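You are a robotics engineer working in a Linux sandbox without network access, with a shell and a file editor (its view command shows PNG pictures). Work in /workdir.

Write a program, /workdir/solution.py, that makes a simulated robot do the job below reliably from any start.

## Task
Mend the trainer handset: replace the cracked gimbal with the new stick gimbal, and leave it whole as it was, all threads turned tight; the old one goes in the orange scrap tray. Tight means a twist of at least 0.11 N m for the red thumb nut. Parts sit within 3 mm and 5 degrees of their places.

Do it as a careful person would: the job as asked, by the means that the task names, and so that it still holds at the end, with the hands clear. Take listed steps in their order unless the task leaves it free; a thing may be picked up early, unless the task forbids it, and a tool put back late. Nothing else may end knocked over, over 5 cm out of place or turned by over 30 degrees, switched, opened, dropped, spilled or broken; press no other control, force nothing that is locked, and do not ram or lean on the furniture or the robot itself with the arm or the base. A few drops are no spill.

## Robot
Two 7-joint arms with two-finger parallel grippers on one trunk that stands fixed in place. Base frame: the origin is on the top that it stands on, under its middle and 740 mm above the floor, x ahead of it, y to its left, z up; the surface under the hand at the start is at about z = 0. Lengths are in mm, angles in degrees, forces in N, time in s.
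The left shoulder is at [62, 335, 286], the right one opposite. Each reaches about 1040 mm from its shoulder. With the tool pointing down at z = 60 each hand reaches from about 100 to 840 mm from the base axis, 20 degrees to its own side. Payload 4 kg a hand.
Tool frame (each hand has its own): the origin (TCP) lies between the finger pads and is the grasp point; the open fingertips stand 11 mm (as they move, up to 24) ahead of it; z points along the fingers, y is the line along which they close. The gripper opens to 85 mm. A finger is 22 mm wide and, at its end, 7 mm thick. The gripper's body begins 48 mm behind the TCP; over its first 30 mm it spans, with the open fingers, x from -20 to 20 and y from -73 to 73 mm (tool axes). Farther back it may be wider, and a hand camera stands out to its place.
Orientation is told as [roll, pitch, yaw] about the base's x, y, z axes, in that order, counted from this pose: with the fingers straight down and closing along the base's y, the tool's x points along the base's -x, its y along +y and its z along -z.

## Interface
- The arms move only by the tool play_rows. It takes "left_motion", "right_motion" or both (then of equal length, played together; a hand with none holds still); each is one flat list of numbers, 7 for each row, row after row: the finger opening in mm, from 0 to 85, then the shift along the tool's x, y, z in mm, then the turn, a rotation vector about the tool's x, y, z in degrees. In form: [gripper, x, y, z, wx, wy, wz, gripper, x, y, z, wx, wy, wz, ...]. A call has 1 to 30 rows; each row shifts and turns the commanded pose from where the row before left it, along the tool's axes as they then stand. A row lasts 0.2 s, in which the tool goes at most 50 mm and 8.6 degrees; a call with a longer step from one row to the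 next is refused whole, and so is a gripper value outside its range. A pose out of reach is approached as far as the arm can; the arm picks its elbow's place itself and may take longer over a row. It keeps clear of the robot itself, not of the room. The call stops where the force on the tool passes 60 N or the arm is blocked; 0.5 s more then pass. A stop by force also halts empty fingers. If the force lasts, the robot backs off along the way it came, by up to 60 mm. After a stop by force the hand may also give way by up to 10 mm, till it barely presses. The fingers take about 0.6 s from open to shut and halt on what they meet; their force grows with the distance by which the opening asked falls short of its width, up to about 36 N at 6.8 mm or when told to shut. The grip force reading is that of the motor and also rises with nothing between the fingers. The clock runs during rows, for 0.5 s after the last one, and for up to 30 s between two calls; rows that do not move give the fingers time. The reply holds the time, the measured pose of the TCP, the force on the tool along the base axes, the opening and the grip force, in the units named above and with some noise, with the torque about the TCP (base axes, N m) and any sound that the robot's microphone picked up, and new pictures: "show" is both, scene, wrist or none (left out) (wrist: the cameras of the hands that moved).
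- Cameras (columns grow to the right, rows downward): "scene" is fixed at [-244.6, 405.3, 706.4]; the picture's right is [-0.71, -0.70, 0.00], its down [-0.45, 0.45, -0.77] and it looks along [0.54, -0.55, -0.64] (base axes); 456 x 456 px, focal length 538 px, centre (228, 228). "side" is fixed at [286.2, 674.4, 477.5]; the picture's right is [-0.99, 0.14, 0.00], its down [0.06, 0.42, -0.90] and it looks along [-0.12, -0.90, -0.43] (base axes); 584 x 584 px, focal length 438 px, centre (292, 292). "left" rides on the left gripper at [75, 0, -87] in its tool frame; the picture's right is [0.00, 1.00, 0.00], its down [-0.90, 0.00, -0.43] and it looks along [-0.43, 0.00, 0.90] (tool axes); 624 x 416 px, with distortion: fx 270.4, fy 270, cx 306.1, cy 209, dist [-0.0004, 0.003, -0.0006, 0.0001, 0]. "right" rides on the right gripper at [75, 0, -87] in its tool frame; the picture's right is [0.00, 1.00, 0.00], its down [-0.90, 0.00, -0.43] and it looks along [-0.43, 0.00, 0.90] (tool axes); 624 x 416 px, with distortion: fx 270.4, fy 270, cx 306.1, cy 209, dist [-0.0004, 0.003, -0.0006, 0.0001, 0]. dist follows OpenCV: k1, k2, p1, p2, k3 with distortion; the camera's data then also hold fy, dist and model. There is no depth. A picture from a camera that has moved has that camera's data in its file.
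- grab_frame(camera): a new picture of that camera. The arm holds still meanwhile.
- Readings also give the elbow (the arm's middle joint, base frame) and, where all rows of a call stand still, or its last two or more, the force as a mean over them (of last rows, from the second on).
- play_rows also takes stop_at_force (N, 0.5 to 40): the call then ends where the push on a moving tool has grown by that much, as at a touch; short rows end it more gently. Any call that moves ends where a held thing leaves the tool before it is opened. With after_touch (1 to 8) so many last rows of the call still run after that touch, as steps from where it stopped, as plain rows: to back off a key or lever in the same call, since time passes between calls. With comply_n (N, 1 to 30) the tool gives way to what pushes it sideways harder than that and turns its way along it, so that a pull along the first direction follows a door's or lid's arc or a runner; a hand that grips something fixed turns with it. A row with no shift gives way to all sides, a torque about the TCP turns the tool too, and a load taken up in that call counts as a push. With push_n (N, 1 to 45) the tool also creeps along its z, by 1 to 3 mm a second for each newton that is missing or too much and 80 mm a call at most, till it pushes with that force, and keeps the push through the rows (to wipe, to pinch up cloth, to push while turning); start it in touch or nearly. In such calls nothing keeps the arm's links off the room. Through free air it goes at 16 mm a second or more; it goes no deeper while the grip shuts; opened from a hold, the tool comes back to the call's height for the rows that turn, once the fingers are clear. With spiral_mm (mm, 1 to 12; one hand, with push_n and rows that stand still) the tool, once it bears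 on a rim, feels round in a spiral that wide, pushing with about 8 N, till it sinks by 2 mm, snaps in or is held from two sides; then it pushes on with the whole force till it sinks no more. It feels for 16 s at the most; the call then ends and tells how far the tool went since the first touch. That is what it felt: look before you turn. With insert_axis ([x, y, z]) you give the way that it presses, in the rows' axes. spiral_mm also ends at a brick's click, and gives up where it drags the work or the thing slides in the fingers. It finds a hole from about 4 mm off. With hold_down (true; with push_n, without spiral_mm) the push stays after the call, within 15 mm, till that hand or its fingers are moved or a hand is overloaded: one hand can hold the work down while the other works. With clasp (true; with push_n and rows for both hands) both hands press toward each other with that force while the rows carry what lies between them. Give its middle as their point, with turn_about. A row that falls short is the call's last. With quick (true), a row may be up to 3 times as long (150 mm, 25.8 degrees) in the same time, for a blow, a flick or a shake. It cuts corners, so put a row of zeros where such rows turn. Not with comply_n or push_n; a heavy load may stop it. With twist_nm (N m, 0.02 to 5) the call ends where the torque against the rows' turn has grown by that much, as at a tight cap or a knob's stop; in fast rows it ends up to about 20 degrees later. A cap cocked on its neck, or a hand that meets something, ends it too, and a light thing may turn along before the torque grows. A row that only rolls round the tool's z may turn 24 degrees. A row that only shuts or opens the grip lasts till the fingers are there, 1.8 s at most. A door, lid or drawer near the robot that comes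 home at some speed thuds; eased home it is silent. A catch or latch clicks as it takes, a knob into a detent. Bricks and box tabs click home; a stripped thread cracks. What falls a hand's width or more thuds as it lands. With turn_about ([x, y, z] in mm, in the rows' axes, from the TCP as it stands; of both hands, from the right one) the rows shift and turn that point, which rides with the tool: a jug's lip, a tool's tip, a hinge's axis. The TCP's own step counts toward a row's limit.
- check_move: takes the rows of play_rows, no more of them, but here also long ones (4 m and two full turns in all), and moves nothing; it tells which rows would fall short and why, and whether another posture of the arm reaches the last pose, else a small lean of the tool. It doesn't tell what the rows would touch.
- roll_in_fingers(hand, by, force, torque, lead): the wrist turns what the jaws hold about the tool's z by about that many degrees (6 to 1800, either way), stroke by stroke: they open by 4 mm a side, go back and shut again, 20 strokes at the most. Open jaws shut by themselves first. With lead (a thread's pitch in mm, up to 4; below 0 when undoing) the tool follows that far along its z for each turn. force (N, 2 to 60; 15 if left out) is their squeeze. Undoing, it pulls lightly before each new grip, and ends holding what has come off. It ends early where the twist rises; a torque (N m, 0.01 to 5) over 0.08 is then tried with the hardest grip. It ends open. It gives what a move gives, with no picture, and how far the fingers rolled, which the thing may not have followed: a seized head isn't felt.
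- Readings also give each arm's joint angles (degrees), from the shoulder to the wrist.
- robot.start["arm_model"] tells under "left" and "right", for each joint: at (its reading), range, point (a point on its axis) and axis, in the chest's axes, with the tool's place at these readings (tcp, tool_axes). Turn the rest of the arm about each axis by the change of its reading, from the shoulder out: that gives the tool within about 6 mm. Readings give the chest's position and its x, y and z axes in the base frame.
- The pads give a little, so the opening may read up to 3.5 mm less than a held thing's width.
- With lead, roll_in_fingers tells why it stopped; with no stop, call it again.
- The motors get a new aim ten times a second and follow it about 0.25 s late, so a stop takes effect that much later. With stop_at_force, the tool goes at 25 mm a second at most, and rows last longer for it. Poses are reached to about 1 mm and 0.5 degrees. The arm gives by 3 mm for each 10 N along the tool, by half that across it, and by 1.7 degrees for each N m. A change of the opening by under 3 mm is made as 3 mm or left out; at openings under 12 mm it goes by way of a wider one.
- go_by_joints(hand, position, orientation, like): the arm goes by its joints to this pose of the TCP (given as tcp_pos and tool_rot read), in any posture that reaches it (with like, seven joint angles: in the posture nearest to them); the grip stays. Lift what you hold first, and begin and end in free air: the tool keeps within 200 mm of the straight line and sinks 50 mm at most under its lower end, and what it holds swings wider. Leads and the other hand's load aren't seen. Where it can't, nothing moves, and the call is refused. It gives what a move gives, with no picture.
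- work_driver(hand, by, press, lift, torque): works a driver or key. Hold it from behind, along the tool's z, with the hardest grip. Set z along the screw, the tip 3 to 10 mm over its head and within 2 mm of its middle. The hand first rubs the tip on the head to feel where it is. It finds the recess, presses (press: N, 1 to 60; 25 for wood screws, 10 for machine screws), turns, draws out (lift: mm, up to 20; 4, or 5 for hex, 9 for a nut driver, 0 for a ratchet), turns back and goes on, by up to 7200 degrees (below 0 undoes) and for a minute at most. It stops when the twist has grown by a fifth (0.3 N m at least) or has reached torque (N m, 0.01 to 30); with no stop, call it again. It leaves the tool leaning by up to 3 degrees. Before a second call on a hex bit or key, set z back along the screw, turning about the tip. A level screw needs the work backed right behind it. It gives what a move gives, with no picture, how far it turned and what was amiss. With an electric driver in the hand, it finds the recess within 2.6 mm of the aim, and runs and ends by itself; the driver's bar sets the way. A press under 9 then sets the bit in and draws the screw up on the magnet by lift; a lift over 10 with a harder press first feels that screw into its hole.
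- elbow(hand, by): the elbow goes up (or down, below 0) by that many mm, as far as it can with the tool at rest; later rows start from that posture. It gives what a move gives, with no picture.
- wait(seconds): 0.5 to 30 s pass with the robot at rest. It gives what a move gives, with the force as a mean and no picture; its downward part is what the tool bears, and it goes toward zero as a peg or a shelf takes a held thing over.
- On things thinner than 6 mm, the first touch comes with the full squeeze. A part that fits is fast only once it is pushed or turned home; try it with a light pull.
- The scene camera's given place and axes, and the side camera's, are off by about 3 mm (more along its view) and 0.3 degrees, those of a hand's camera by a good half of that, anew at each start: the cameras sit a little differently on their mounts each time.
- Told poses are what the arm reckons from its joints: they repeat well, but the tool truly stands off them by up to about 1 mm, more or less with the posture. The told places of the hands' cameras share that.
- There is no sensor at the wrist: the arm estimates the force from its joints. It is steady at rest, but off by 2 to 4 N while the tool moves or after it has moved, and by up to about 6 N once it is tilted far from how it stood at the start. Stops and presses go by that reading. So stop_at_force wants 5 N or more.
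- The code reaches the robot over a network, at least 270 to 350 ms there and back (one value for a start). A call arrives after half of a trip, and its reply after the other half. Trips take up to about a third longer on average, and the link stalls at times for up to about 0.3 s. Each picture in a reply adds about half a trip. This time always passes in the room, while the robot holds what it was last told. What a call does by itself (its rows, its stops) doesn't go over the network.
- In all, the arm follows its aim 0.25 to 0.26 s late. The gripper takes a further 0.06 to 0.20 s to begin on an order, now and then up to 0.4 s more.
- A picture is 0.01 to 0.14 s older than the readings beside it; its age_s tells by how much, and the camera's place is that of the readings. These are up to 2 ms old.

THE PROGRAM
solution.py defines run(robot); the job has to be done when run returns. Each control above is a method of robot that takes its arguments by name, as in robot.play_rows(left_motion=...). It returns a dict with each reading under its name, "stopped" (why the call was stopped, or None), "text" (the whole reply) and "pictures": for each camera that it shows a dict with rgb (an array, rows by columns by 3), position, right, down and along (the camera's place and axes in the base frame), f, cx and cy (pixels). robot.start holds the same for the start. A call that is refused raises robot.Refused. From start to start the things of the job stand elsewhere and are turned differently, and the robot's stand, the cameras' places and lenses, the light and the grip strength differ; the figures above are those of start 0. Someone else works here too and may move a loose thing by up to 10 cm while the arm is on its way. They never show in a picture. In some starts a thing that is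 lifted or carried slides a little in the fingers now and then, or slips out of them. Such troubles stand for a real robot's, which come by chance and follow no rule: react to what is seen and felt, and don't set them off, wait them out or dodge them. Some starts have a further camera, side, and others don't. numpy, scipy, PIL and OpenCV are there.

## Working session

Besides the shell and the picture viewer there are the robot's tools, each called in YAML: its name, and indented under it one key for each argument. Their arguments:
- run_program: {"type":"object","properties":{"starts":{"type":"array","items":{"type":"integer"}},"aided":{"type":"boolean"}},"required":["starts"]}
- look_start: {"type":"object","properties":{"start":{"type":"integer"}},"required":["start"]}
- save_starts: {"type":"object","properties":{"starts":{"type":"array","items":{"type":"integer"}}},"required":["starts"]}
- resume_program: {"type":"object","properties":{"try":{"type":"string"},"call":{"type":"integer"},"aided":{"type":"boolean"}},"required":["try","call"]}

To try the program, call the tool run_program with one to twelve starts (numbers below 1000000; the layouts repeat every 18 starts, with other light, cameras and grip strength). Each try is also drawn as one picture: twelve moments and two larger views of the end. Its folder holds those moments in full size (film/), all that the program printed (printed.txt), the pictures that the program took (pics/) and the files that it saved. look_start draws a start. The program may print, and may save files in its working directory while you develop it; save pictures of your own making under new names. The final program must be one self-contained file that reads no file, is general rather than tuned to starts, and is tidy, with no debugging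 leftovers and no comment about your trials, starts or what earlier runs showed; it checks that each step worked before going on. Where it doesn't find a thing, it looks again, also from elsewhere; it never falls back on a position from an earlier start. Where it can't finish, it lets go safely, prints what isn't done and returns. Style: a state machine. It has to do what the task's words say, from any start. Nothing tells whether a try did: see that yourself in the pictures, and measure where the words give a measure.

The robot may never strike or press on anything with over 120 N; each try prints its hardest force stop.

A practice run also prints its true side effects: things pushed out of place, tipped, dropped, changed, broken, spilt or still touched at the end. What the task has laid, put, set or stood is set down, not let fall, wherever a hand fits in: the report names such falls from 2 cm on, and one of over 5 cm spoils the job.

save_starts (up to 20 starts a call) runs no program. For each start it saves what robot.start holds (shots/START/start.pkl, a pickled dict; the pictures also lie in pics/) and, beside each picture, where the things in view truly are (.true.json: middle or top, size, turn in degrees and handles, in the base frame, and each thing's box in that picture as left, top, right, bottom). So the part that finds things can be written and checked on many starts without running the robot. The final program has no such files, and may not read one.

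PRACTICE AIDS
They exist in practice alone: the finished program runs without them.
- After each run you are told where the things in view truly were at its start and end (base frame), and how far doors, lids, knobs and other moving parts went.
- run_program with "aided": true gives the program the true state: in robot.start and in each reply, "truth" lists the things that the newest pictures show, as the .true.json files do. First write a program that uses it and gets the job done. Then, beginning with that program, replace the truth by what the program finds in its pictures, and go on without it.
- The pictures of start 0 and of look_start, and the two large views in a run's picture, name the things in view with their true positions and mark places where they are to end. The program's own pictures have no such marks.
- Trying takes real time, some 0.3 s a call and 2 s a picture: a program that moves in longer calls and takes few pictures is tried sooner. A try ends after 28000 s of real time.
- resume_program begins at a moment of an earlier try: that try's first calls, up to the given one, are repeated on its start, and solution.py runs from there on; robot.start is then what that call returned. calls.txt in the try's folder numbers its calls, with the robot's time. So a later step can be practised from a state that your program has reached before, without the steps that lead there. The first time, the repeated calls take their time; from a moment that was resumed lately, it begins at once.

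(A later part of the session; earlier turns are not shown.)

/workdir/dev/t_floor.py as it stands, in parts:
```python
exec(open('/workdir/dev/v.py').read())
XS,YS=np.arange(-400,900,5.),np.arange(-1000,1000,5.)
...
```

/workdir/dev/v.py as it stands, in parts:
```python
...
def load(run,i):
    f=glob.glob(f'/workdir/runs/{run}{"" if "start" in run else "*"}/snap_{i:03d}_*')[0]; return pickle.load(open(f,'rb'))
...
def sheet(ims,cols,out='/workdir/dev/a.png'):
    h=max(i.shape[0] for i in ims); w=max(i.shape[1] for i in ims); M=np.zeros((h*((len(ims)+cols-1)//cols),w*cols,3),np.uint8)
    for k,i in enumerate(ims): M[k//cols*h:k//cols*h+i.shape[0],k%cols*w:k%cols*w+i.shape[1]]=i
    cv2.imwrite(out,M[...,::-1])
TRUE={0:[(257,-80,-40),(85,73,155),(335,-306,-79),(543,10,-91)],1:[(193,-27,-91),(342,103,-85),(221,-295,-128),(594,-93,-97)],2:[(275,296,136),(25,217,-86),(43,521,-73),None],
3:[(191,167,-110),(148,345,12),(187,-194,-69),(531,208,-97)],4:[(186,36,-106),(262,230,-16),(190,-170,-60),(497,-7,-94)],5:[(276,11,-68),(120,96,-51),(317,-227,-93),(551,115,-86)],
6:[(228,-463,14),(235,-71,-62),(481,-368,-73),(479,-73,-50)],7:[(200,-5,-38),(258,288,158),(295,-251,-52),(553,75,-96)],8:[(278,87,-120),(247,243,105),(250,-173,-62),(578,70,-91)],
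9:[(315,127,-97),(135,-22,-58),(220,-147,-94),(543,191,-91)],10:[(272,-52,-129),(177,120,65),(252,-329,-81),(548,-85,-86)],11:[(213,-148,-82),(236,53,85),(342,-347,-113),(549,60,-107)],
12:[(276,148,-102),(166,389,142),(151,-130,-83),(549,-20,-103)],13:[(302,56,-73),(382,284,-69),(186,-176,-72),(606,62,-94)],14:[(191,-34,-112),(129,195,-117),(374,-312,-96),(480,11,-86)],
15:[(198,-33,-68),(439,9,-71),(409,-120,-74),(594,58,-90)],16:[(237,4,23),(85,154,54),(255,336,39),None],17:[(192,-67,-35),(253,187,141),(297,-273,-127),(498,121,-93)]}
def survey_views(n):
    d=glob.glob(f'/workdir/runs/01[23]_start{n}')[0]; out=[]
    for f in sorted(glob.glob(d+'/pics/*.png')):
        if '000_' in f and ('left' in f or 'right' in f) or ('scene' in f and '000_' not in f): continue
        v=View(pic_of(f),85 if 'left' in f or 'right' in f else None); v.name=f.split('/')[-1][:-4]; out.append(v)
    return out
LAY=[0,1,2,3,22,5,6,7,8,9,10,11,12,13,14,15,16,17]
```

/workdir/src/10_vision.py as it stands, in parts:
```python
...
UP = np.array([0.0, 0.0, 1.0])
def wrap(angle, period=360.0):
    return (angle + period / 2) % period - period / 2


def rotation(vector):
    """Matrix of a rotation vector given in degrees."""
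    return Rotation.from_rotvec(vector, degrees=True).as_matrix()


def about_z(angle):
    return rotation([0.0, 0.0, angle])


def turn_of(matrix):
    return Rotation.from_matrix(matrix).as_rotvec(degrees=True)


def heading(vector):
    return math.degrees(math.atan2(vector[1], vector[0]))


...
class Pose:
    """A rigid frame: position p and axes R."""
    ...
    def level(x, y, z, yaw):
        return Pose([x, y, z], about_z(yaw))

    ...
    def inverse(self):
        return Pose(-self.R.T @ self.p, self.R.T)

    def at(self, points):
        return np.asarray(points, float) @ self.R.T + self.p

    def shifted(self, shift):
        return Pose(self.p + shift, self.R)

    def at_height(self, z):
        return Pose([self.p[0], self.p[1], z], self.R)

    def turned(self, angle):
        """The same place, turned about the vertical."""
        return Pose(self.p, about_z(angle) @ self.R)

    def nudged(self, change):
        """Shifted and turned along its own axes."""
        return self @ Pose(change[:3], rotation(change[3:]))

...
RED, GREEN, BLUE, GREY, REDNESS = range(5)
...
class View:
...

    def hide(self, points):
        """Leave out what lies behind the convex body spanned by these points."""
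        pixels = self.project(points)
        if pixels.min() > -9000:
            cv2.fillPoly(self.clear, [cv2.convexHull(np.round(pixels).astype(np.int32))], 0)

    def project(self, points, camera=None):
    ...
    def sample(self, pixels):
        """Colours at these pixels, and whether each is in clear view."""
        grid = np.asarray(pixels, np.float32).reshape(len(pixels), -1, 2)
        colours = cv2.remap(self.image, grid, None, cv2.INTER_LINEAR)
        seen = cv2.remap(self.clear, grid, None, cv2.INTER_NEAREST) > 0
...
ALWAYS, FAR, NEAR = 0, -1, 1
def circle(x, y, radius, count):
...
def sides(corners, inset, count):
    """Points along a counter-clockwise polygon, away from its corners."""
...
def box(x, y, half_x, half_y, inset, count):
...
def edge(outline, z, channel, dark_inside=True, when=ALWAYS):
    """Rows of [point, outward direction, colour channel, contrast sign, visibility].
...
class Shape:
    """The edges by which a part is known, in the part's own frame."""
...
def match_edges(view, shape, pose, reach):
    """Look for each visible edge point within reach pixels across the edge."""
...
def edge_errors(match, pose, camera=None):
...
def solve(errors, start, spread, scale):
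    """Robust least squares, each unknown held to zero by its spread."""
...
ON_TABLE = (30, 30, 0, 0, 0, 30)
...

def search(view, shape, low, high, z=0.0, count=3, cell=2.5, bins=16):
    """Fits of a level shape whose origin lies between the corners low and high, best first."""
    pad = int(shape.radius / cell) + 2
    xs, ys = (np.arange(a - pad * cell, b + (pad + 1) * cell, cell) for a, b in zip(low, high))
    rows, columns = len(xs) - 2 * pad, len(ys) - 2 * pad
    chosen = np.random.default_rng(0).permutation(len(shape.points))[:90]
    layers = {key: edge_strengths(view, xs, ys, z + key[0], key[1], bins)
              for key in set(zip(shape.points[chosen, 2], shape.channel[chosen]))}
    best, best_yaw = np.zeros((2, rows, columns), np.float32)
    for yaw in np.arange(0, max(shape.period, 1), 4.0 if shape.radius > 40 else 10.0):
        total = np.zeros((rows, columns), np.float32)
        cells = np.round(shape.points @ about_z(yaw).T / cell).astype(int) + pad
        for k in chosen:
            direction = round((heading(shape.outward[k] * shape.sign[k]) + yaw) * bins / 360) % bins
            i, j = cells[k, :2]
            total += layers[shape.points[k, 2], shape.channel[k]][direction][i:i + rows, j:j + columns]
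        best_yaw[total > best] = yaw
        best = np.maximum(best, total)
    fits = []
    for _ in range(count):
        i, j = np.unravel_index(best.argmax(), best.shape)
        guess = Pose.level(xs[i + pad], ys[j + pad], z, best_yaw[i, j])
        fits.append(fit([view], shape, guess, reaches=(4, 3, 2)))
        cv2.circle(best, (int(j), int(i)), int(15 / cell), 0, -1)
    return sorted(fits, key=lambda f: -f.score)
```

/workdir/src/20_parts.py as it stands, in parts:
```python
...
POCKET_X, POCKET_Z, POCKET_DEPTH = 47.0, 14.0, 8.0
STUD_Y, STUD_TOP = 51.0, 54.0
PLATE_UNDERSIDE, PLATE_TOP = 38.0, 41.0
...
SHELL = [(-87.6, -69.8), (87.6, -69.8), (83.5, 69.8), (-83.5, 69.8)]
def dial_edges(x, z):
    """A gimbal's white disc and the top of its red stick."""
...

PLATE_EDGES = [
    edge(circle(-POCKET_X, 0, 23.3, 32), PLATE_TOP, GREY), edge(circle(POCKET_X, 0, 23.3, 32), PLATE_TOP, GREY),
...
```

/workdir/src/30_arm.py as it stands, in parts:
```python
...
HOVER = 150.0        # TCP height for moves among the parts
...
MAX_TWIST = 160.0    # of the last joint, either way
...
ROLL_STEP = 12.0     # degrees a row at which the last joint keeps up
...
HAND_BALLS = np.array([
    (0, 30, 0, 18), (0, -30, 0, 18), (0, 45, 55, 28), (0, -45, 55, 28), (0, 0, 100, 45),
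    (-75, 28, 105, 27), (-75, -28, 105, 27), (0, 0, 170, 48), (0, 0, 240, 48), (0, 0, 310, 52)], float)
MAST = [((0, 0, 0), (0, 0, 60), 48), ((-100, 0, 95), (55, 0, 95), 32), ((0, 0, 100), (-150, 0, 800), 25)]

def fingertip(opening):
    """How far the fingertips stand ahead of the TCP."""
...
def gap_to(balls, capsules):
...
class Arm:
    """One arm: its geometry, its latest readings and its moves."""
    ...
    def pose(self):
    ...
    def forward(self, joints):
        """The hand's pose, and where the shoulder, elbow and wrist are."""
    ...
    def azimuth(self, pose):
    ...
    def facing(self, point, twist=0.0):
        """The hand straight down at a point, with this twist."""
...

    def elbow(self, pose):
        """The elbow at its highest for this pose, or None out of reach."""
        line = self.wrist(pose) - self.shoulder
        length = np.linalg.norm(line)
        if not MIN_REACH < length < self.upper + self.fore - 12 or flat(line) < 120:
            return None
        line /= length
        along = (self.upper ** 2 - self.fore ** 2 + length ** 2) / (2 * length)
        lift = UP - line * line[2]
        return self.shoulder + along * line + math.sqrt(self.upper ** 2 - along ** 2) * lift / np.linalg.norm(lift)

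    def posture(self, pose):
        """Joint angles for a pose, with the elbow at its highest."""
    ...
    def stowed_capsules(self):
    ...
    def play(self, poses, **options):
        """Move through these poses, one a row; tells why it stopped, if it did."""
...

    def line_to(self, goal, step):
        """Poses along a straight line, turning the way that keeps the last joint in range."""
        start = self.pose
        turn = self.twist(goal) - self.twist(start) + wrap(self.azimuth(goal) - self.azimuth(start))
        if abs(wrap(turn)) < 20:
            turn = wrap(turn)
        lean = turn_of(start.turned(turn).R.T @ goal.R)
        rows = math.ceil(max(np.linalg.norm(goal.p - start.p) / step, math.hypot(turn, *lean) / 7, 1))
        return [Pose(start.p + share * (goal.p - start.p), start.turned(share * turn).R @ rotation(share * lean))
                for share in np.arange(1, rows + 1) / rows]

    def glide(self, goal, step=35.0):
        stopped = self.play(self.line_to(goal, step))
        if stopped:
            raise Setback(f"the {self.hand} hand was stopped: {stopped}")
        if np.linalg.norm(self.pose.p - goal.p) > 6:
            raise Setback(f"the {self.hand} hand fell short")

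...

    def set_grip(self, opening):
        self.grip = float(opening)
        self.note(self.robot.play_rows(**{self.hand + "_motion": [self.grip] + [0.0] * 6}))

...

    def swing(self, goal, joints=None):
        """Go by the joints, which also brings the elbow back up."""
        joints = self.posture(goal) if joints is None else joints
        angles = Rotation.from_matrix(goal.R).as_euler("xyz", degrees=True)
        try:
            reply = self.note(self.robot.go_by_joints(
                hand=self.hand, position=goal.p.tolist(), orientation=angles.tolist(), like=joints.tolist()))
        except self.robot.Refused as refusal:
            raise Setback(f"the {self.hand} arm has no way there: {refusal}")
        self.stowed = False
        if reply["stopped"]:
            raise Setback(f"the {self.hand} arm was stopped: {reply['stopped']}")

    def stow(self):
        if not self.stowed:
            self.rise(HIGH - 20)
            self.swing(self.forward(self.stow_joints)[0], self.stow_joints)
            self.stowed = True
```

View /workdir/dev/a.png

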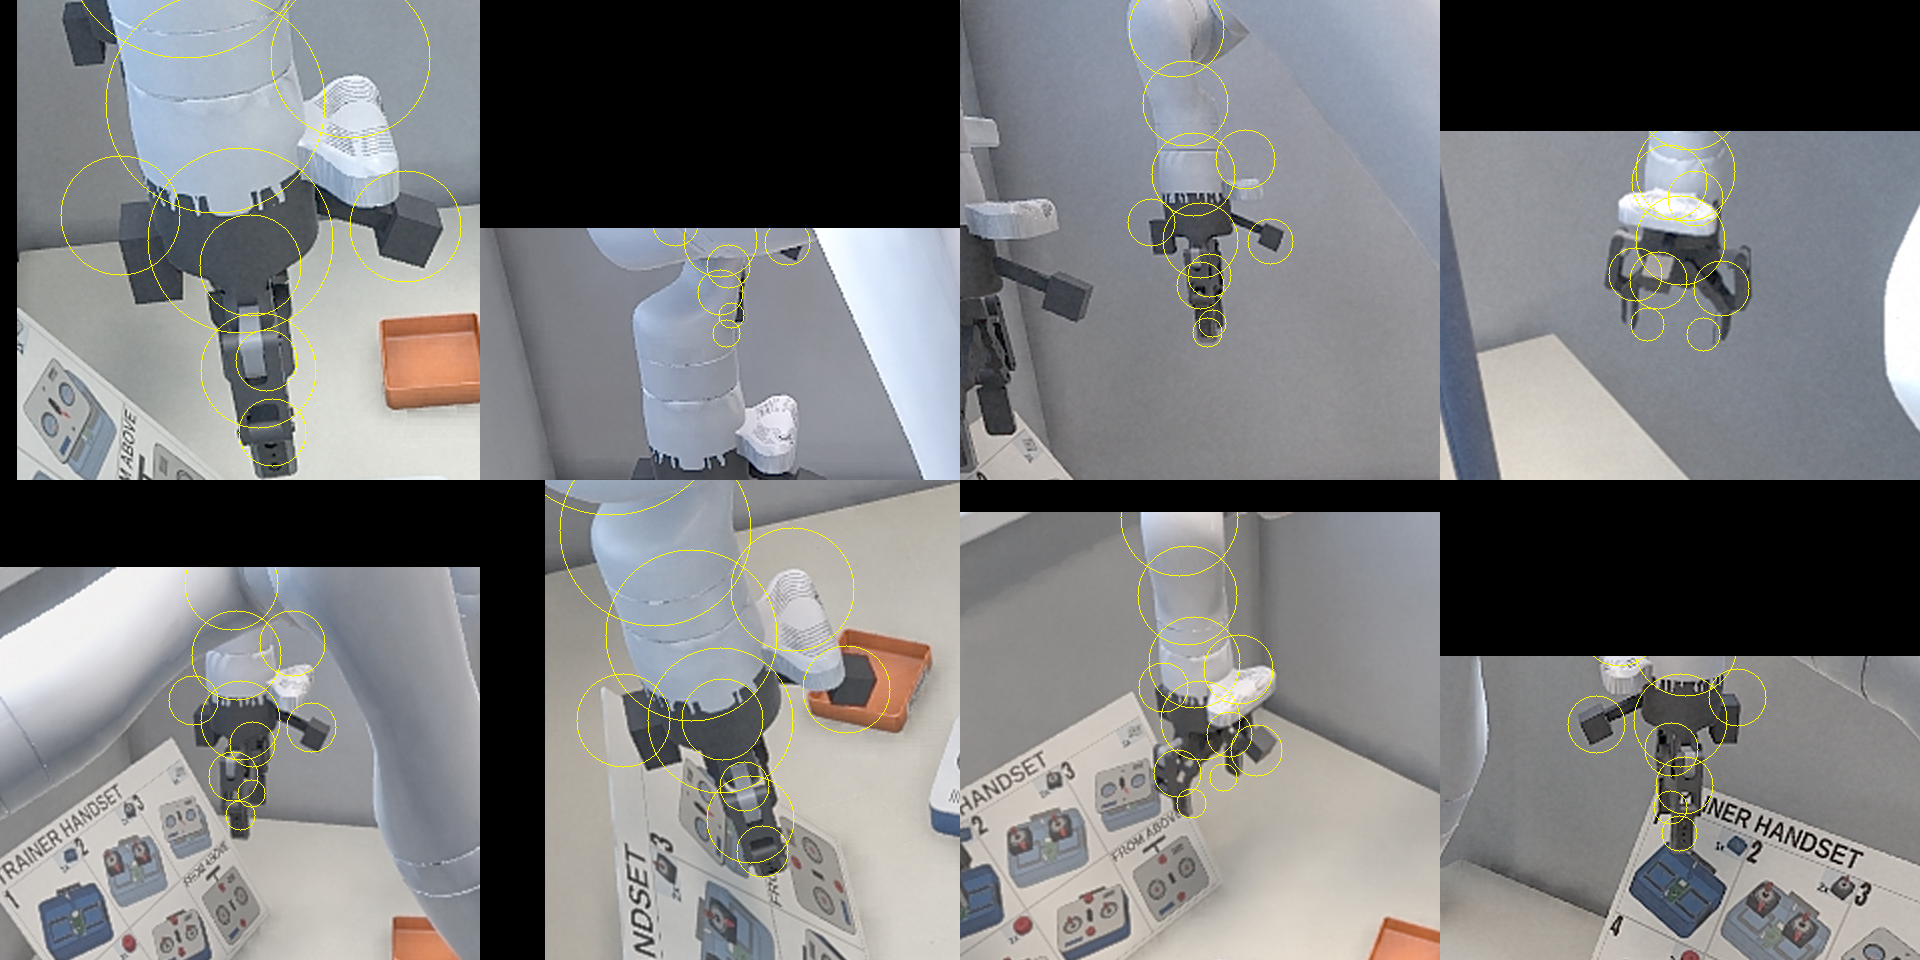

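View /workdir/dev/b.png

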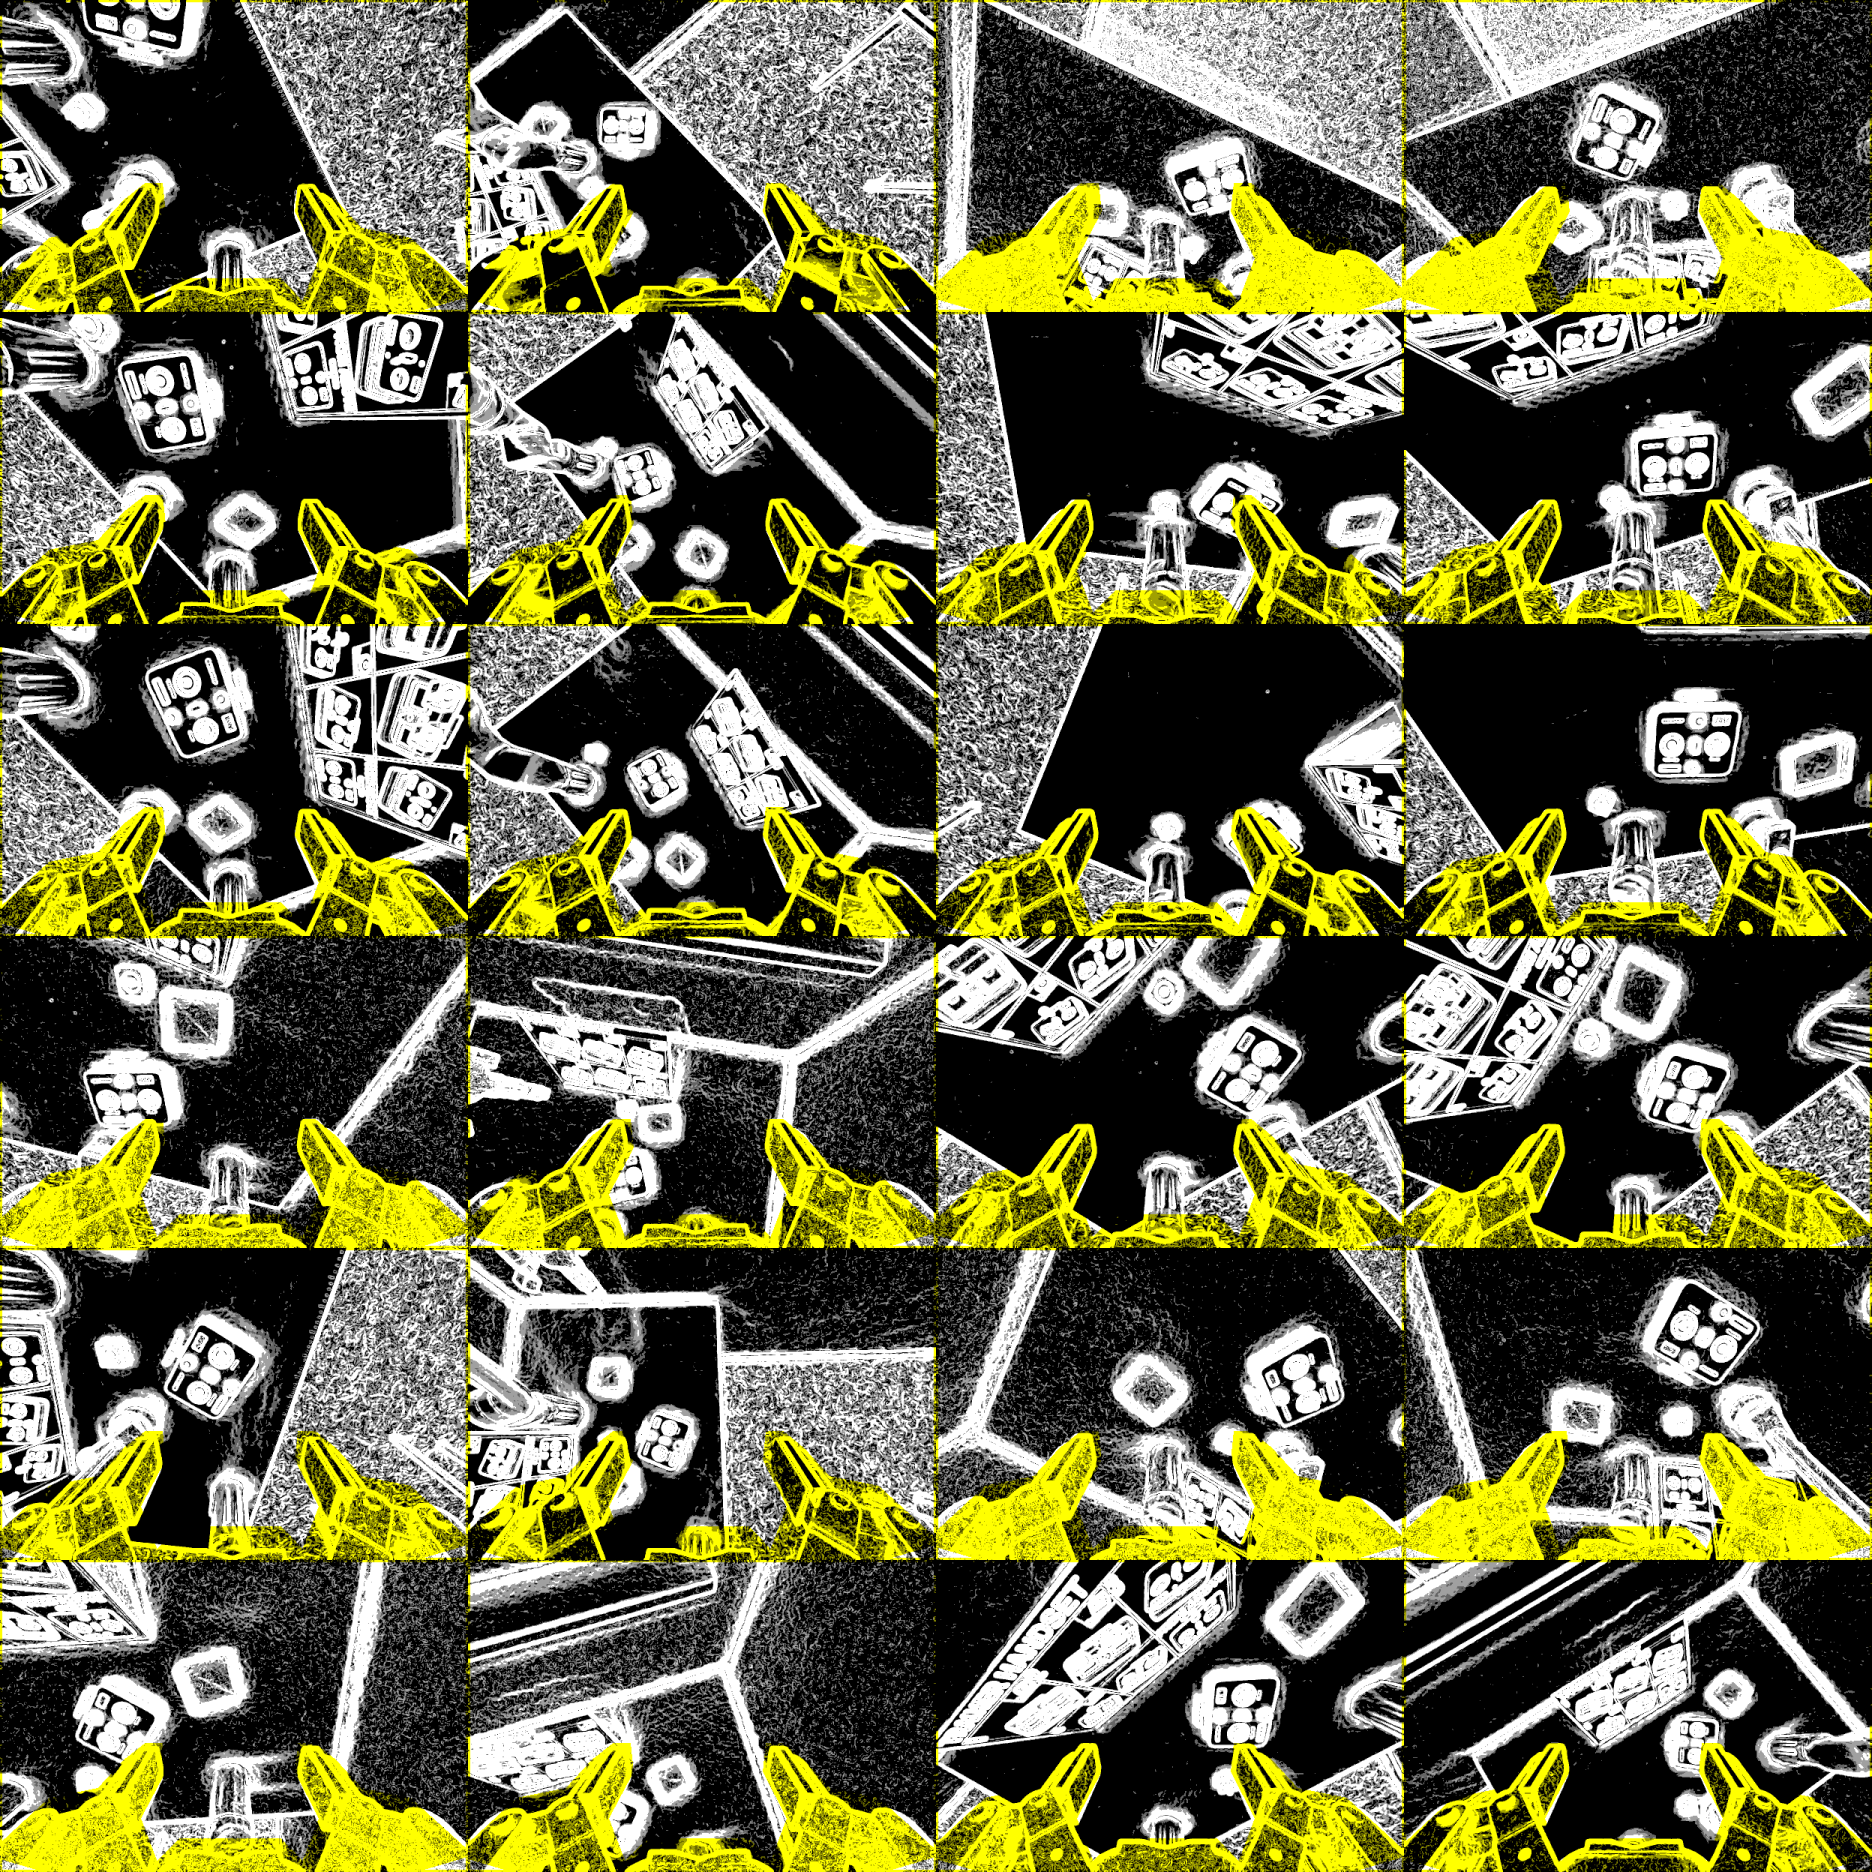

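```bash
cd /workdir && python3 - <<'E'
s=open('src/10_vision.py').read()
s=s.replace("def search(view, shape, low, high, z=0.0, count=3, cell=2.5, bins=16):","def search(view, shape, low, high, z=0.0, near_yaw=0.0, count=5, cell=2.5, bins=16):")
s=s.replace("for yaw in np.arange(0, max(shape.period, 1), 4.0 if shape.radius > 40 else 10.0):","for yaw in near_yaw + np.arange(-shape.period / 2, shape.period / 2 + 1, 4.0 if shape.radius > 40 else 10.0):")
s=s.replace("""    def hide(self, points):""","""    def hide(self, points):""")
s+='''

def calibrate(views, shape, guess):
    """How a hand camera truly sits on its mount, from views of one part from all round."""
    x = np.zeros(12)
    for reach in (6, 3, 2, 2):
        for view in views:
            view.camera = view.told.nudged(x[6:])
        matches = [match_edges(view, shape, guess.nudged(x[:6]), reach) for view in views]
        x = solve(lambda v: np.concatenate([edge_errors(m, guess.nudged(v[:6]), m.view.told.nudged(v[6:]))
                                            for m in matches]),
                  x, ON_TABLE + (3, 3, 5, 0.3, 0.3, 0.3), reach / 2)
    for view in views:
        view.camera = view.told.nudged(x[6:])
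    return x[6:], guess.nudged(x[:6])
'''
open('src/10_vision.py','w').write(s)

s=open('src/20_parts.py').read()
i=s.index('PLATE_EDGES = [')
s=s[:i]+'''def open_body(empty_side=0):
    """The handset without its faceplate; the pocket on one side may be empty."""
    edges = [edge(sides(SHELL, 22, 14), PLATE_UNDERSIDE, RED, True, FAR), edge(box(0, 0, 14.5, 36.3, 3, 8), 14.5, BLUE)]
    for side in (-1, 1):
        x = side * POCKET_X
        if side == empty_side:
            edges += [edge(box(x, 0, 27.3, 27.3, 4, 6), 21.6, BLUE, True, FAR),
                      edge(box(x, 0, 24.5, 24.5, 4, 6), 21.6, BLUE, False, NEAR),
                      edge(box(x, 0, 24.5, 24.5, 4, 6), POCKET_Z, BLUE, False, FAR)]
        else:
            edges += dial_edges(x, POCKET_Z)
    return Shape(180, *edges)


PLATE = Shape(
    360, edge(circle(-POCKET_X, 0, 23.3, 32), PLATE_TOP, GREY), edge(circle(POCKET_X, 0, 23.3, 32), PLATE_TOP, GREY),
    edge(box(-48, -52, 21.9, 5.9, 2, 6), PLATE_TOP, RED), edge(box(48.1, 50, 15.15, 7.9, 2, 4), PLATE_TOP, GREY),
    edge(box(0, 0, 5.6, 13.1, 3, 4), 58, GREY, True, FAR), edge(box(0, 0, 5.6, 13.1, 3, 4), PLATE_TOP, GREY, True, NEAR))
DIAL = Shape(0, *dial_edges(0, 0))
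GIMBAL = Shape(
    90, *dial_edges(0, 0), edge(box(0, 0, 23.55, 23.55, 4, 8), 23.2, GREY, True, FAR),
    edge(box(0, 0, 23.55, 23.55, 4, 8), 0, GREY, True, NEAR), edge(circle(0, 0, 5.6, 12), 24, GREY, True, NEAR))
NUT = Shape(0, edge(circle(0, 0, 10.7, 36), 14, REDNESS, False, FAR),
            edge(circle(0, 0, 10.7, 36), 4, REDNESS, False, NEAR))
TRAY = Shape(180, edge(box(0, 0, 60.5, 55.3, 12, 10), 29, REDNESS, False, FAR),
             edge(box(0, 0, 58.8, 52.5, 12, 10), 0, REDNESS, False, NEAR))

# Where the fingertips go on a part, the ways the hand may face, and the jaws' openings.
Grasp = collections.namedtuple("Grasp", "z yaws width opening")
BY_LUG = Grasp(44.0, (90, 270), 12.0, 32.0)
BY_SIDES = Grasp(12.0, (0, 90, 180, 270), 48.0, 62.0)
BY_KNURL = Grasp(2.8, range(0, 360, 30), 22.0, 32.0)


class Part:
    """A thing on the table, and where it was last seen."""

    def __init__(self, name, shape, grasp, outline, underside, top):
        self.name, self.shape, self.grasp = name, shape, grasp
        self.underside, self.top = underside, top
        self.hull = np.array([(x, y, z) for x, y in outline for z in (underside, top)])
        self.radius = np.hypot(*np.transpose(outline)).max()
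        self.pose = None
        self.seat = None    # the part that it is fitted to or lies in

    def hold(self, yaw, lean=0.0):
        """The hand's pose, in the part's frame, for a grasp."""
        tips = [0, 0, self.grasp.z + 11 * math.sin(math.radians(abs(lean)))]
        return Pose(tips, about_z(yaw) @ rotation([0, lean, 0])).nudged([0, 0, fingertip(self.grasp.width), 0, 0, 0])

    def on_table(self, x, y, yaw):
        return Pose.level(x, y, -self.underside, yaw)


def make_gimbal(name):
    return Part(name, GIMBAL, BY_SIDES, box(0, 0, 24, 24, 0, 2)[0], 0.0, 52.0)


def make_nut():
    return Part("thumb nut", NUT, BY_KNURL, circle(0, 0, 12, 8)[0], 0.0, 14.0)


def damage(view, gimbal):
    """How much of a gimbal's white disc is marked by cracks or the red cross."""
    rings = np.array([np.column_stack([circle(0, 0, radius, 72)[0], np.full(72, 24.0)]) for radius in range(8, 14)])
    points = gimbal.at(rings)
    colours, seen = view.sample(view.project(points))
    stick = view.project(gimbal.at([[0, 0, z] for z in range(26, 54, 2)]))
    stick_radius = 7.5 * view.focal[0] / np.linalg.norm(view.camera.p - gimbal.at([0, 0, 52]))
    seen &= np.linalg.norm(view.project(points)[:, :, None] - stick, axis=3).min(axis=2) > stick_radius
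    green = colours[..., GREEN]
    beside = np.minimum(np.roll(green, 4, axis=1), np.roll(green, -4, axis=1))
    marked = (green < 0.85 * beside) | (colours[..., REDNESS] > np.median(colours[..., REDNESS]) + 25)
    return np.sum(marked & seen) / max(np.sum(seen), 100)
'''
open('src/20_parts.py','w').write(s)

s=open('src/30_arm.py').read()
s=s.replace("""    (0, 30, 0, 18), (0, -30, 0, 18), (0, 45, 55, 28), (0, -45, 55, 28), (0, 0, 100, 45),
    (-75, 28, 105, 27), (-75, -28, 105, 27), (0, 0, 170, 48), (0, 0, 240, 48), (0, 0, 310, 52)], float)
MAST = [((0, 0, 0), (0, 0, 60), 48), ((-100, 0, 95), (55, 0, 95), 32), ((0, 0, 100), (-150, 0, 800), 25)]""",
"""    (0, 30, 0, 18), (0, -30, 0, 18), (0, 45, 55, 28), (0, -45, 55, 28), (0, 0, 105, 42), (42, 0, 105, 26),
    (-80, 0, 98, 22), (-58, 28, 152, 22), (-58, -28, 152, 22), (0, 0, 170, 48), (0, 0, 240, 48), (0, 0, 310, 52)], float)
MAST = [((0, 0, 0), (0, 0, 40), 52), ((-90, 0, 95), (60, 0, 95), 30), ((0, 0, 100), (-170, 0, 800), 25),
        ((-150, 0, 800), (-150, 0, 900), 70)]""")
s=s.replace('''    def elbow(self, pose):
        """The elbow at its highest for this pose, or None out of reach."""''','''    def elbow(self, pose, swivel=0.0):
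        """The elbow for this pose, swung that far from its highest; None out of reach."""''')
s=s.replace("""        lift = UP - line * line[2]
""","""        lift = rotation(swivel * line) @ (UP - line * line[2])
""")
a=s.index("    def line_to("); b=s.index("    def glide(")
s=s[:a]+'''    def line_to(self, goal, step, start=None, bend=0.0):
        """Poses along a line, turning the way that keeps the last joint in range.

        With bend 1 the line becomes an arc round the arm's base.
        """
        start = start or self.pose
        turn = self.twist(goal) - self.twist(start) + wrap(self.azimuth(goal) - self.azimuth(start))
        lean = turn_of(start.turned(turn).R.T @ goal.R)
        first, last = (complex(*(pose.p - self.shoulder)[:2]) for pose in (start, goal))
        rows = math.ceil(max(np.linalg.norm(goal.p - start.p) / step, math.hypot(turn, *lean) / 7, 1))
        poses = []
        for share in np.arange(1, rows + 1) / rows:
            bulge = bend * (first * (last / first) ** share - first - share * (last - first))
            poses.append(Pose(start.p + share * (goal.p - start.p) + [bulge.real, bulge.imag, 0],
                              start.turned(share * turn).R @ rotation(share * lean)))
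        return poses

'''+s[b:]
s=s.replace('''    def glide(self, goal, step=35.0):
        stopped = self.play(self.line_to(goal, step))''','''    def glide(self, goal, step=30.0, bend=0.0):
        stopped = self.play(self.line_to(goal, step, bend=bend))''')
s=s.replace('''    def set_grip(self, opening):''','''    def roll(self, start, angle, climb=0.0, step=ROLL_STEP, **options):
        """Turn about the vertical from this pose; tells how far it got, and why it stopped."""
        rows = math.ceil(abs(angle) / step)
        stopped = self.play([start.turned(share * angle).shifted(share * climb * UP)
                             for share in np.arange(1, rows + 1) / rows], **options)
        return self.twist(self.pose) - self.twist(start), stopped

    def set_grip(self, opening):''')
s=s.replace('''    def swing(self, goal, joints=None):
        """Go by the joints, which also brings the elbow back up."""
        joints = self.posture(goal) if joints is None else joints
''','''    def swing(self, joints):
        """Go to a posture by the joints."""
        goal = self.forward(joints)[0]
''')
s=s[:s.index("\n    def stow(self):")]
open('src/30_arm.py','w').write(s)
E
cat > src/40_plan.py <<'E'


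# ---------------------------------------------------------------- planning

class Table:
    """A map of where the table is known to have nothing tall on it."""

    CELL = 5.0
    XS, YS = np.arange(-500, 1000, CELL), np.arange(-1100, 1100, CELL)
    TALLEST = 280.0

    def __init__(self, views, discs, hands):
        """Grow the smooth surface outward from discs (x, y, radius) that stand on it."""
        low = np.zeros((len(self.XS), len(self.YS)), np.uint8)
        for x, y, radius in discs:
            cv2.circle(low, self.cell([x, y])[::-1], int(radius / self.CELL), 1, -1)
        seeds = cv2.dilate(low, np.ones((7, 7))) > low
        for view in views:
            low |= self.bare_cells(view, seeds)
        low = cv2.morphologyEx(low, cv2.MORPH_CLOSE, cv2.getStructuringElement(cv2.MORPH_ELLIPSE, (7, 7)))
        self.room = self.signed_distance(low)
        corners = np.vstack([cv2.findNonZero(low)[:, 0], [self.cell(hand)[::-1] for hand in hands]])
        indoors = cv2.fillConvexPoly(np.zeros_like(low), cv2.convexHull(corners.astype(np.int32)), 1)
        self.indoors = self.signed_distance(indoors)

    def bare_cells(self, view, seeds):
        logs = np.log(cv2.GaussianBlur(view.image[..., :3], (0, 0), 0.8) + 12)
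        slope = np.hypot(cv2.Sobel(logs, -1, 1, 0), cv2.Sobel(logs, -1, 0, 1)).max(axis=2) / 8
        smooth = cv2.erode((slope < 0.02).astype(np.uint8), np.ones((2, 2))) & view.clear
        x, y = np.meshgrid(self.XS, self.YS, indexing="ij")
        pixels = view.project(np.stack([x, y, 0 * x], axis=-1)).astype(np.float32)
        cells = cv2.remap(smooth, pixels, None, cv2.INTER_NEAREST)
        cells &= np.hypot(x - view.camera.p[0], y - view.camera.p[1]) < 1.5 * view.camera.p[2]
        cells = cv2.morphologyEx(cells, cv2.MORPH_OPEN, cv2.getStructuringElement(cv2.MORPH_ELLIPSE, (9, 9)))
        _, labels = cv2.connectedComponents(cells, connectivity=4)
        touching = np.bincount(labels[seeds], minlength=labels.max() + 1)
        large = np.bincount(labels.ravel()) > 1200
        brightness = np.bincount(labels.ravel(), view.sample(pixels)[0][..., GREY].ravel()) / np.bincount(labels.ravel())
        kept = np.flatnonzero((touching > 20) & large)
        kept = kept[kept > 0]
        kept = kept[brightness[kept] > 0.7 * brightness[kept].max(initial=0)]
        return np.isin(labels, kept).astype(np.uint8)

    def signed_distance(self, region):
        inside, outside = (cv2.distanceTransform(mask, cv2.DIST_L2, 5) for mask in (region, 1 - region))
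        return (inside - outside) * self.CELL

    def cell(self, point):
        return int(round((point[0] - self.XS[0]) / self.CELL)), int(round((point[1] - self.YS[0]) / self.CELL))

    def read(self, layer, points):
        points = np.asarray(points, float)
        i = np.clip(np.round((points[..., 0] - self.XS[0]) / self.CELL).astype(int), 0, len(self.XS) - 1)
        j = np.clip(np.round((points[..., 1] - self.YS[0]) / self.CELL).astype(int), 0, len(self.YS) - 1)
        return layer[i, j]

    def clearance(self, balls):
        """How far balls stay from unknown ground, which is taken to rise steeply."""
        beside = self.read(self.room, balls) + balls[:, 2] / 3
        return np.min(np.maximum(beside, balls[:, 2] - self.TALLEST) - balls[:, 3])


ELBOW_SHARE = 0.3    # of a roll of the hand, which the arm makes by swinging its elbow
LEANS = (0, 10, -10, 20, -20, 30, -30, 36, -36)
Plan = collections.namedtuple("Plan", "cost arm hold goal")


class Planner:
    """Chooses arms, grasps, ways and resting places."""

    def __init__(self, arms, table, parts):
        self.arms, self.table, self.parts = arms, table, parts
        self.obstacles = {arm: MAST + other.stowed_capsules() for arm, other in zip(arms, arms[::-1])}
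        self.columns = {arm: [(arm.shoulder * [1, 1, 0], arm.shoulder, 50)] for arm in arms}

    def gaps(self, arm, pose, swivel=0.0, load=None):
        """Clearances from the robot itself, from the room, and of the elbow from the walls."""
        elbows = [arm.elbow(pose, angle) for angle in {swivel, -swivel}]
        if elbows[0] is None or abs(arm.twist(pose)) > MAX_TWIST:
            return -np.inf, 0, 0
        wrist = arm.wrist(pose)
        if (wrist - elbows[0]) @ pose.R[:, 2] > 0.38 * arm.fore:
            return -np.inf, 0, 0
        hand = np.column_stack([pose.at(HAND_BALLS[:, :3]), HAND_BALLS[:, 3]])
        if load is not None:
            hand = np.vstack([hand, np.column_stack([pose.at(load), np.full(len(load), 2.0)])])
        links = np.array([[*(elbow + share * (end - elbow)), 48] for elbow in elbows
                          for end in (wrist, arm.shoulder) for share in (0, 0.33, 0.66)])
        robot = min(gap_to(np.vstack([hand, links]), self.obstacles[arm]), gap_to(hand, self.columns[arm]))
        return robot, self.table.clearance(hand), self.table.read(self.table.indoors, elbows).min() - 50

    def strain(self, arm, pose, swivel=0.0, load=None):
        """How awkward a hand's pose is; infinite where it can't be taken."""
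        robot, room, walls = self.gaps(arm, pose, swivel, load)
        if robot < 4:
            return np.inf
        reach = np.linalg.norm(arm.wrist(pose) - arm.shoulder)
        return (max(0, 30 - robot) + max(0, 15 - room) + max(0, 10 - walls) + 0.05 * abs(arm.twist(pose))
                + 0.3 * max(0, 285 - reach, reach - 690) + pose.tilt)

    def visit(self, arm, pose, swivel=0.0, load=None):
        """The strain of coming down to a pose from above."""
        strain = self.strain(arm, pose, swivel, load)
        return strain if strain == np.inf else max(strain, self.strain(arm, pose.at_height(HOVER), swivel))

    def stroke(self, arm, point):
        """The middle twist and half width of the widest roll that the hand can make at a point."""
        twists = np.arange(-150, 151, 10)
        gaps = [self.gaps(arm, arm.facing(point, twist)) for twist in twists]
        free = np.array([robot > 8 and room > 0 for robot, room, _ in gaps])
        for half in range(140, 40, -10):
            middles = [t for t in sorted(twists, key=abs) if abs(t) + half <= 150 and free[abs(twists - t) <= half].all()]
            if middles:
                robot, _, walls = self.gaps(arm, arm.facing(point, middles[0]), ELBOW_SHARE * half)
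                if robot > 8 and walls > 0:
                    return float(middles[0]), float(half)
        return None

    def workload(self, arm, handset, lug_holds, gimbal_holds):
        """The strain of doing all the work on the handset at this pose with one arm."""
        cost = min(self.visit(arm, handset @ hold) for hold in lug_holds)
        for side in (-1, 1):
            cost += min(self.visit(arm, pocket(handset, side) @ hold) for hold in gimbal_holds)
            point = stud(handset, side).at([0, 0, 27])
            stroke = cost < np.inf and self.stroke(arm, point)
            if not stroke:
                return np.inf
            cost += self.visit(arm, arm.facing(point, stroke[0])) + 0.3 * (140 - stroke[1])
        return cost

    def way_clear(self, arm, joints):
        """Whether the hand stays clear of things when the arm goes straight to these joint angles."""
        poses = [arm.forward(arm.joints + share * (joints - arm.joints))[0] for share in np.linspace(0, 1, 12)]
        room = [self.table.clearance(np.column_stack([pose.at(HAND_BALLS[:, :3]), HAND_BALLS[:, 3]])) for pose in poses]
        return min(room) >= min(15, room[0] - 5, room[-1] - 5) and min(pose.p[2] for pose in poses) > HOVER - 35

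    def route(self, arm, part, hold, source, goal):
        """The cost, height and bend of the best way to carry a part."""
        options = []
        for bend in (0, 0.5, 1, -0.5):
            ground = arm.line_to(goal @ hold, 40, source @ hold, bend)
            track = np.array([source.p] + [(pose @ hold.inverse()).p for pose in ground])
            tops = [other.pose.p[2] + other.top for other in self.parts if other is not part and other.seat is not part
                    and np.hypot(*(track - other.pose.p)[:, :2].T).min() < other.radius + part.radius + 25]
            height = max(tops + [0 if part.radius > 100 else 12]) + 8 - part.underside
            way = arm.line_to(goal.at_height(height) @ hold, 40, source.at_height(height) @ hold, bend)
            strain = max(self.strain(arm, pose, load=hold.inverse().at(part.hull)) for pose in way)
            options.append((strain + 4 * abs(bend) + 0.1 * (height + part.underside), height, bend))
        return min(options)

    def plan(self, part, source, holds, goals, arms=None):
        """The easiest way to take a part from its source by one of the holds to one of goals(arm, hold)."""
        picks = sorted(((self.visit(arm, source @ hold), i, arm, hold) for i, (arm, hold)
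                        in enumerate(itertools.product(arms or self.arms, holds))), key=lambda pick: pick[:2])
        plans = []
        for strain, _, arm, hold in picks[:8]:
            for extra, goal in goals(arm, hold) if strain < np.inf else ():
                change = abs(arm.twist(goal @ hold) - arm.twist(source @ hold))
                cost = self.visit(arm, goal @ hold, ELBOW_SHARE * change, hold.inverse().at(part.hull))
                plans.append(Plan(strain + extra + cost + 0.15 * change + 25 * arm.stowed, arm, hold, goal))
        plans = sorted((plan for plan in plans if plan.cost < np.inf), key=lambda plan: plan.cost)
        routed = [plan._replace(cost=plan.cost + self.route(plan.arm, part, plan.hold, source, plan.goal)[0])
                  for plan in plans[:6]]
        return min((plan for plan in routed if plan.cost < np.inf), key=lambda plan: plan.cost, default=None)

    def free_spots(self, part, near, arms, count=12):
        """Places (with a cost) where a part can rest and these arms can take it up, spread out, best first."""
        spots = np.stack(np.meshgrid(self.table.XS[::3], self.table.YS[::3], indexing="ij"), axis=-1).reshape(-1, 2)
        room = self.table.read(self.table.room, spots) - part.radius
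        for x, y, radius in self.robot_discs():
            room = np.minimum(room, np.hypot(*(spots - [x, y]).T) - radius - part.radius)
        for other in self.parts:
            if other is not part and other.seat is None:
                room = np.minimum(room, np.hypot(*(spots - other.pose.p[:2]).T) - other.radius - part.radius - 15)
        cost = 0.1 * np.hypot(*(spots - near[:2]).T) + np.maximum(0, (30 if part.radius > 100 else 50) - room)
        for arm in arms:
            reach = np.hypot(*(spots - arm.shoulder[:2]).T)
            cost += 0.5 * np.maximum(0, np.maximum(300 - reach, reach - 620))
            room[(reach < 262) | (reach > 690)] = -1
        cost[room < (5 if part.radius > 100 else 18)] = np.inf
        found = []
        while len(found) < count and cost.min() < np.inf:
            found.append((cost.min(), spots[cost.argmin()]))
            cost[np.hypot(*(spots - found[-1][1]).T) < 45] = np.inf
        return found

    def resting(self, part, source, spots):
        """Goals that stand the part on these spots with little twist on the way."""
        def goals(arm, hold):
            for (cost, spot), twist in itertools.product(spots, (0, -45, 45)):
                sweep = heading(spot - arm.shoulder[:2]) - heading(source.p - arm.shoulder)
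                yield cost, part.on_table(*spot, source.yaw + sweep + twist)
        return goals

    def robot_discs(self):
        return [(0, 0, 90)] + [(*arm.shoulder[:2], 65) for arm in self.arms]


def pocket(handset, side):
    return handset @ Pose.level(side * POCKET_X, 0, POCKET_Z, 0)


def stud(handset, side, z=PLATE_TOP):
    return handset @ Pose.level(0, side * STUD_Y, z, 0)
E
cat > dev/t_plan.py <<'E'
exec(open('/workdir/dev/v.py').read())
class Fake:
    def __init__(s,n): s.start=pickle.load(open(f'/workdir/shots/{n}/start.pkl','rb'))
ims=[]
for n in (list(map(int,sys.argv[1:])) or LAY):
    t0=time.time(); r=Fake(n); rd=dict(r.start); arms=[Arm(r,h,rd) for h in('left','right')]; T=TRUE[n%18]
    H=Part('handset',PLATE,BY_LUG,sides(SHELL,0,5)[0],0,66); P=Part('plate',PLATE,BY_LUG,sides(SHELL,0,5)[0],38,58); G=make_gimbal('new'); Y=Part('tray',TRAY,None,box(0,0,60,55,0,2)[0],0,30); N=[make_nut(),make_nut()]
    H.pose,G.pose,Y.pose=[Pose.level(t[0],t[1],0,t[2]) for t in T[:3]]; P.pose=H.pose; P.seat=H
    for k,s in zip(N,(-1,1)): k.pose=stud(H.pose,s); k.seat=H
    views=[v for v in survey_views(n) if 'left' in v.name or 'right' in v.name]
    discs=[(*p.pose.p[:2],p.radius+10) for p in (H,G,Y)]+[(0,0,75),(60,330,70),(60,-330,70)]
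    tb=Table(views,discs,[a.home.p for a in arms]); pl=Planner(arms,tb,[H,P,G,Y,*N])
    w=[pl.workload(a,H.pose,[H.hold(y) for y in (90,270)],[G.hold(y) for y in (0,180)]) for a in arms]
    main=arms[int(np.argmin(w))]; st=[pl.stroke(main,stud(H.pose,s).at([0,0,27])) for s in(-1,1)]
    out=f'{n} work {np.array(w).round()} {st}'
    if min(w)<np.inf:
        for a in arms: a.stowed=a is not main
        for part in (*N,P):
            p=pl.plan(part,part.pose,[part.hold(y) for y in part.grasp.yaws],pl.resting(part,part.pose,pl.free_spots(part,H.pose.p,[main])),[main])
            if p: out+=f' | {p.cost:.0f} {p.goal.p[:2]}'; part.pose=p.goal; part.seat=None
            else: out+=' | NONE'
    v=[(round(min(pl.visit(a,G.pose@G.hold(y,l)) for y in (0,90,180,270))) if min(pl.visit(a,G.pose@G.hold(y,l)) for y in (0,90,180,270))<1e9 else None) for a in arms for l in (0,)]
    b=min((pl.visit(a,G.pose@G.hold(y,l)),a.hand,y,l) for a in arms for y in (0,90,180,270) for l in LEANS)
    print(out,'spare',v,np.round(b[0]),b[1:],'%.1fs'%(time.time()-t0))
    im=np.dstack([(tb.room>0)*120+(tb.indoors>0)*50]*3).astype(np.uint8)
    for part,c in ((H,(0,0,255)),(P,(255,255,255)),(G,(0,255,0)),(Y,(255,128,0)),(N[0],(255,0,0)),(N[1],(255,0,0))):
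        cv2.polylines(im,[np.array([tb.cell(q)[::-1] for q in part.pose.at(part.hull[::2])])],True,c,1)
    if T[3]: cv2.polylines(im,[np.array([tb.cell(q)[::-1] for q in Pose.level(*T[3][:2],0,T[3][2]).at([[-210,-96,0],[210,-96,0],[210,96,0],[-210,96,0]])])],True,(255,0,255),1)
    for d in pl.robot_discs(): cv2.circle(im,tb.cell(d)[::-1],9,(255,255,0),1)
    im=np.ascontiguousarray(im[::-1,::-1][30:-30,30:-30]); cv2.putText(im,str(n),(3,14),0,.5,(255,255,0)); ims.append(im)
sheet(ims,5)
E
python3 dev/t_plan.py
```

```text
0 work [6. 9.] [(0.0, 140.0), (0.0, 140.0)] | 27 [355.  85.] | 29 [  70. -140.] | 81 [310. 235.] spare [None, None] 20.0 ('right', 90, -10) 0.7s
1 work [inf inf] [None, (0.0, 140.0)] spare [2, 2] 2.0 ('right', 0, 0) 0.2s
2 work [inf inf] [(0.0, 140.0), None] spare [None, None] 35.0 ('right', 0, 20) 0.2s
3 work [inf 14.] [(0.0, 110.0), (0.0, 140.0)] | 28 [220. -20.] | 27 [325.  25.] | 63 [ 430. -155.] spare [None, None] 36.0 ('left', 180, -36) 0.7s
22 work [65. 51.] [(-40.0, 50.0), (0.0, 140.0)] | 32 [340. 145.] | 30 [ 10. 160.] | 69 [ 355. -395.] spare [None, 0] 0.0 ('right', 270, 0) 0.7s
5 work [5. 7.] [(0.0, 140.0), (0.0, 140.0)] | 27 [370. 175.] | 28 [ 130. -110.] | 63 [355. 430.] spare [None, 2] 2.0 ('right', 270, 0) 0.8s
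6 work [inf inf] [None, None] spare [0, 1] 0.0 ('left', 180, 0) 0.2s
7 work [29. 42.] [(0.0, 100.0), (0.0, 140.0)] | 27 [  85. -155.] | 28 [385.  40.] | 74 [400. 415.] spare [None, 0] 0.0 ('right', 90, 0) 0.8s
8 work [8. 5.] [(0.0, 140.0), (0.0, 140.0)] | 28 [100. 160.] | 27 [400. -65.] | 66 [ 460. -305.] spare [None, 2] 2.0 ('right', 180, 0) 0.8s
9 work [7. 6.] [(0.0, 140.0), (0.0, 140.0)] | 28 [130. 175.] | 31 [385. -50.] | 59 [ 445. -245.] spare [None, None] 24.0 ('left', 180, -20) 0.8s
10 work [8. 5.] [(0.0, 140.0), (0.0, 140.0)] | 28 [325. 130.] | 27 [ 370. -215.] | 68 [ 445. -470.] spare [None, 1] 1.0 ('right', 180, 0) 0.8s
11 work [14. inf] [(0.0, 110.0), (0.0, 140.0)] | 27 [340.  -5.] | 31 [ 400. -185.] | 61 [340. 220.] spare [2, 1] 1.0 ('right', 180, 0) 0.7s
12 work [20.  5.] [(0.0, 140.0), (0.0, 140.0)] | 27 [325. -35.] | 28 [ 85. 145.] | NONE spare [None, None] 31.0 ('left', 90, -30) 0.6s
13 work [6. 7.] [(0.0, 140.0), (0.0, 140.0)] | 29 [415. -95.] | 29 [ 340. -140.] | 59 [325. 475.] spare [1, 9] 1.0 ('left', 270, 0) 0.8s
14 work [inf inf] [None, (0.0, 140.0)] spare [None, 4] 4.0 ('right', 0, 0) 0.2s
15 work [34. 46.] [(50.0, 80.0), (0.0, 140.0)] | 28 [ 250. -215.] | 27 [295. 130.] | 62 [355. 310.] spare [15, 16] 15.0 ('left', 90, 0) 0.8s
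16 work [ 9. 45.] [(0.0, 140.0), (0.0, 140.0)] | 27 [ 235. -185.] | 27 [400. 100.] | 44 [490. 250.] spare [None, 2] 2.0 ('right', 180, 0) 0.7s
17 work [20. 29.] [(0.0, 100.0), (0.0, 140.0)] | 29 [325.  70.] | 27 [  25. -155.] | NONE spare [None, 1] 1.0 ('right', 90, 0) 0.6s
```

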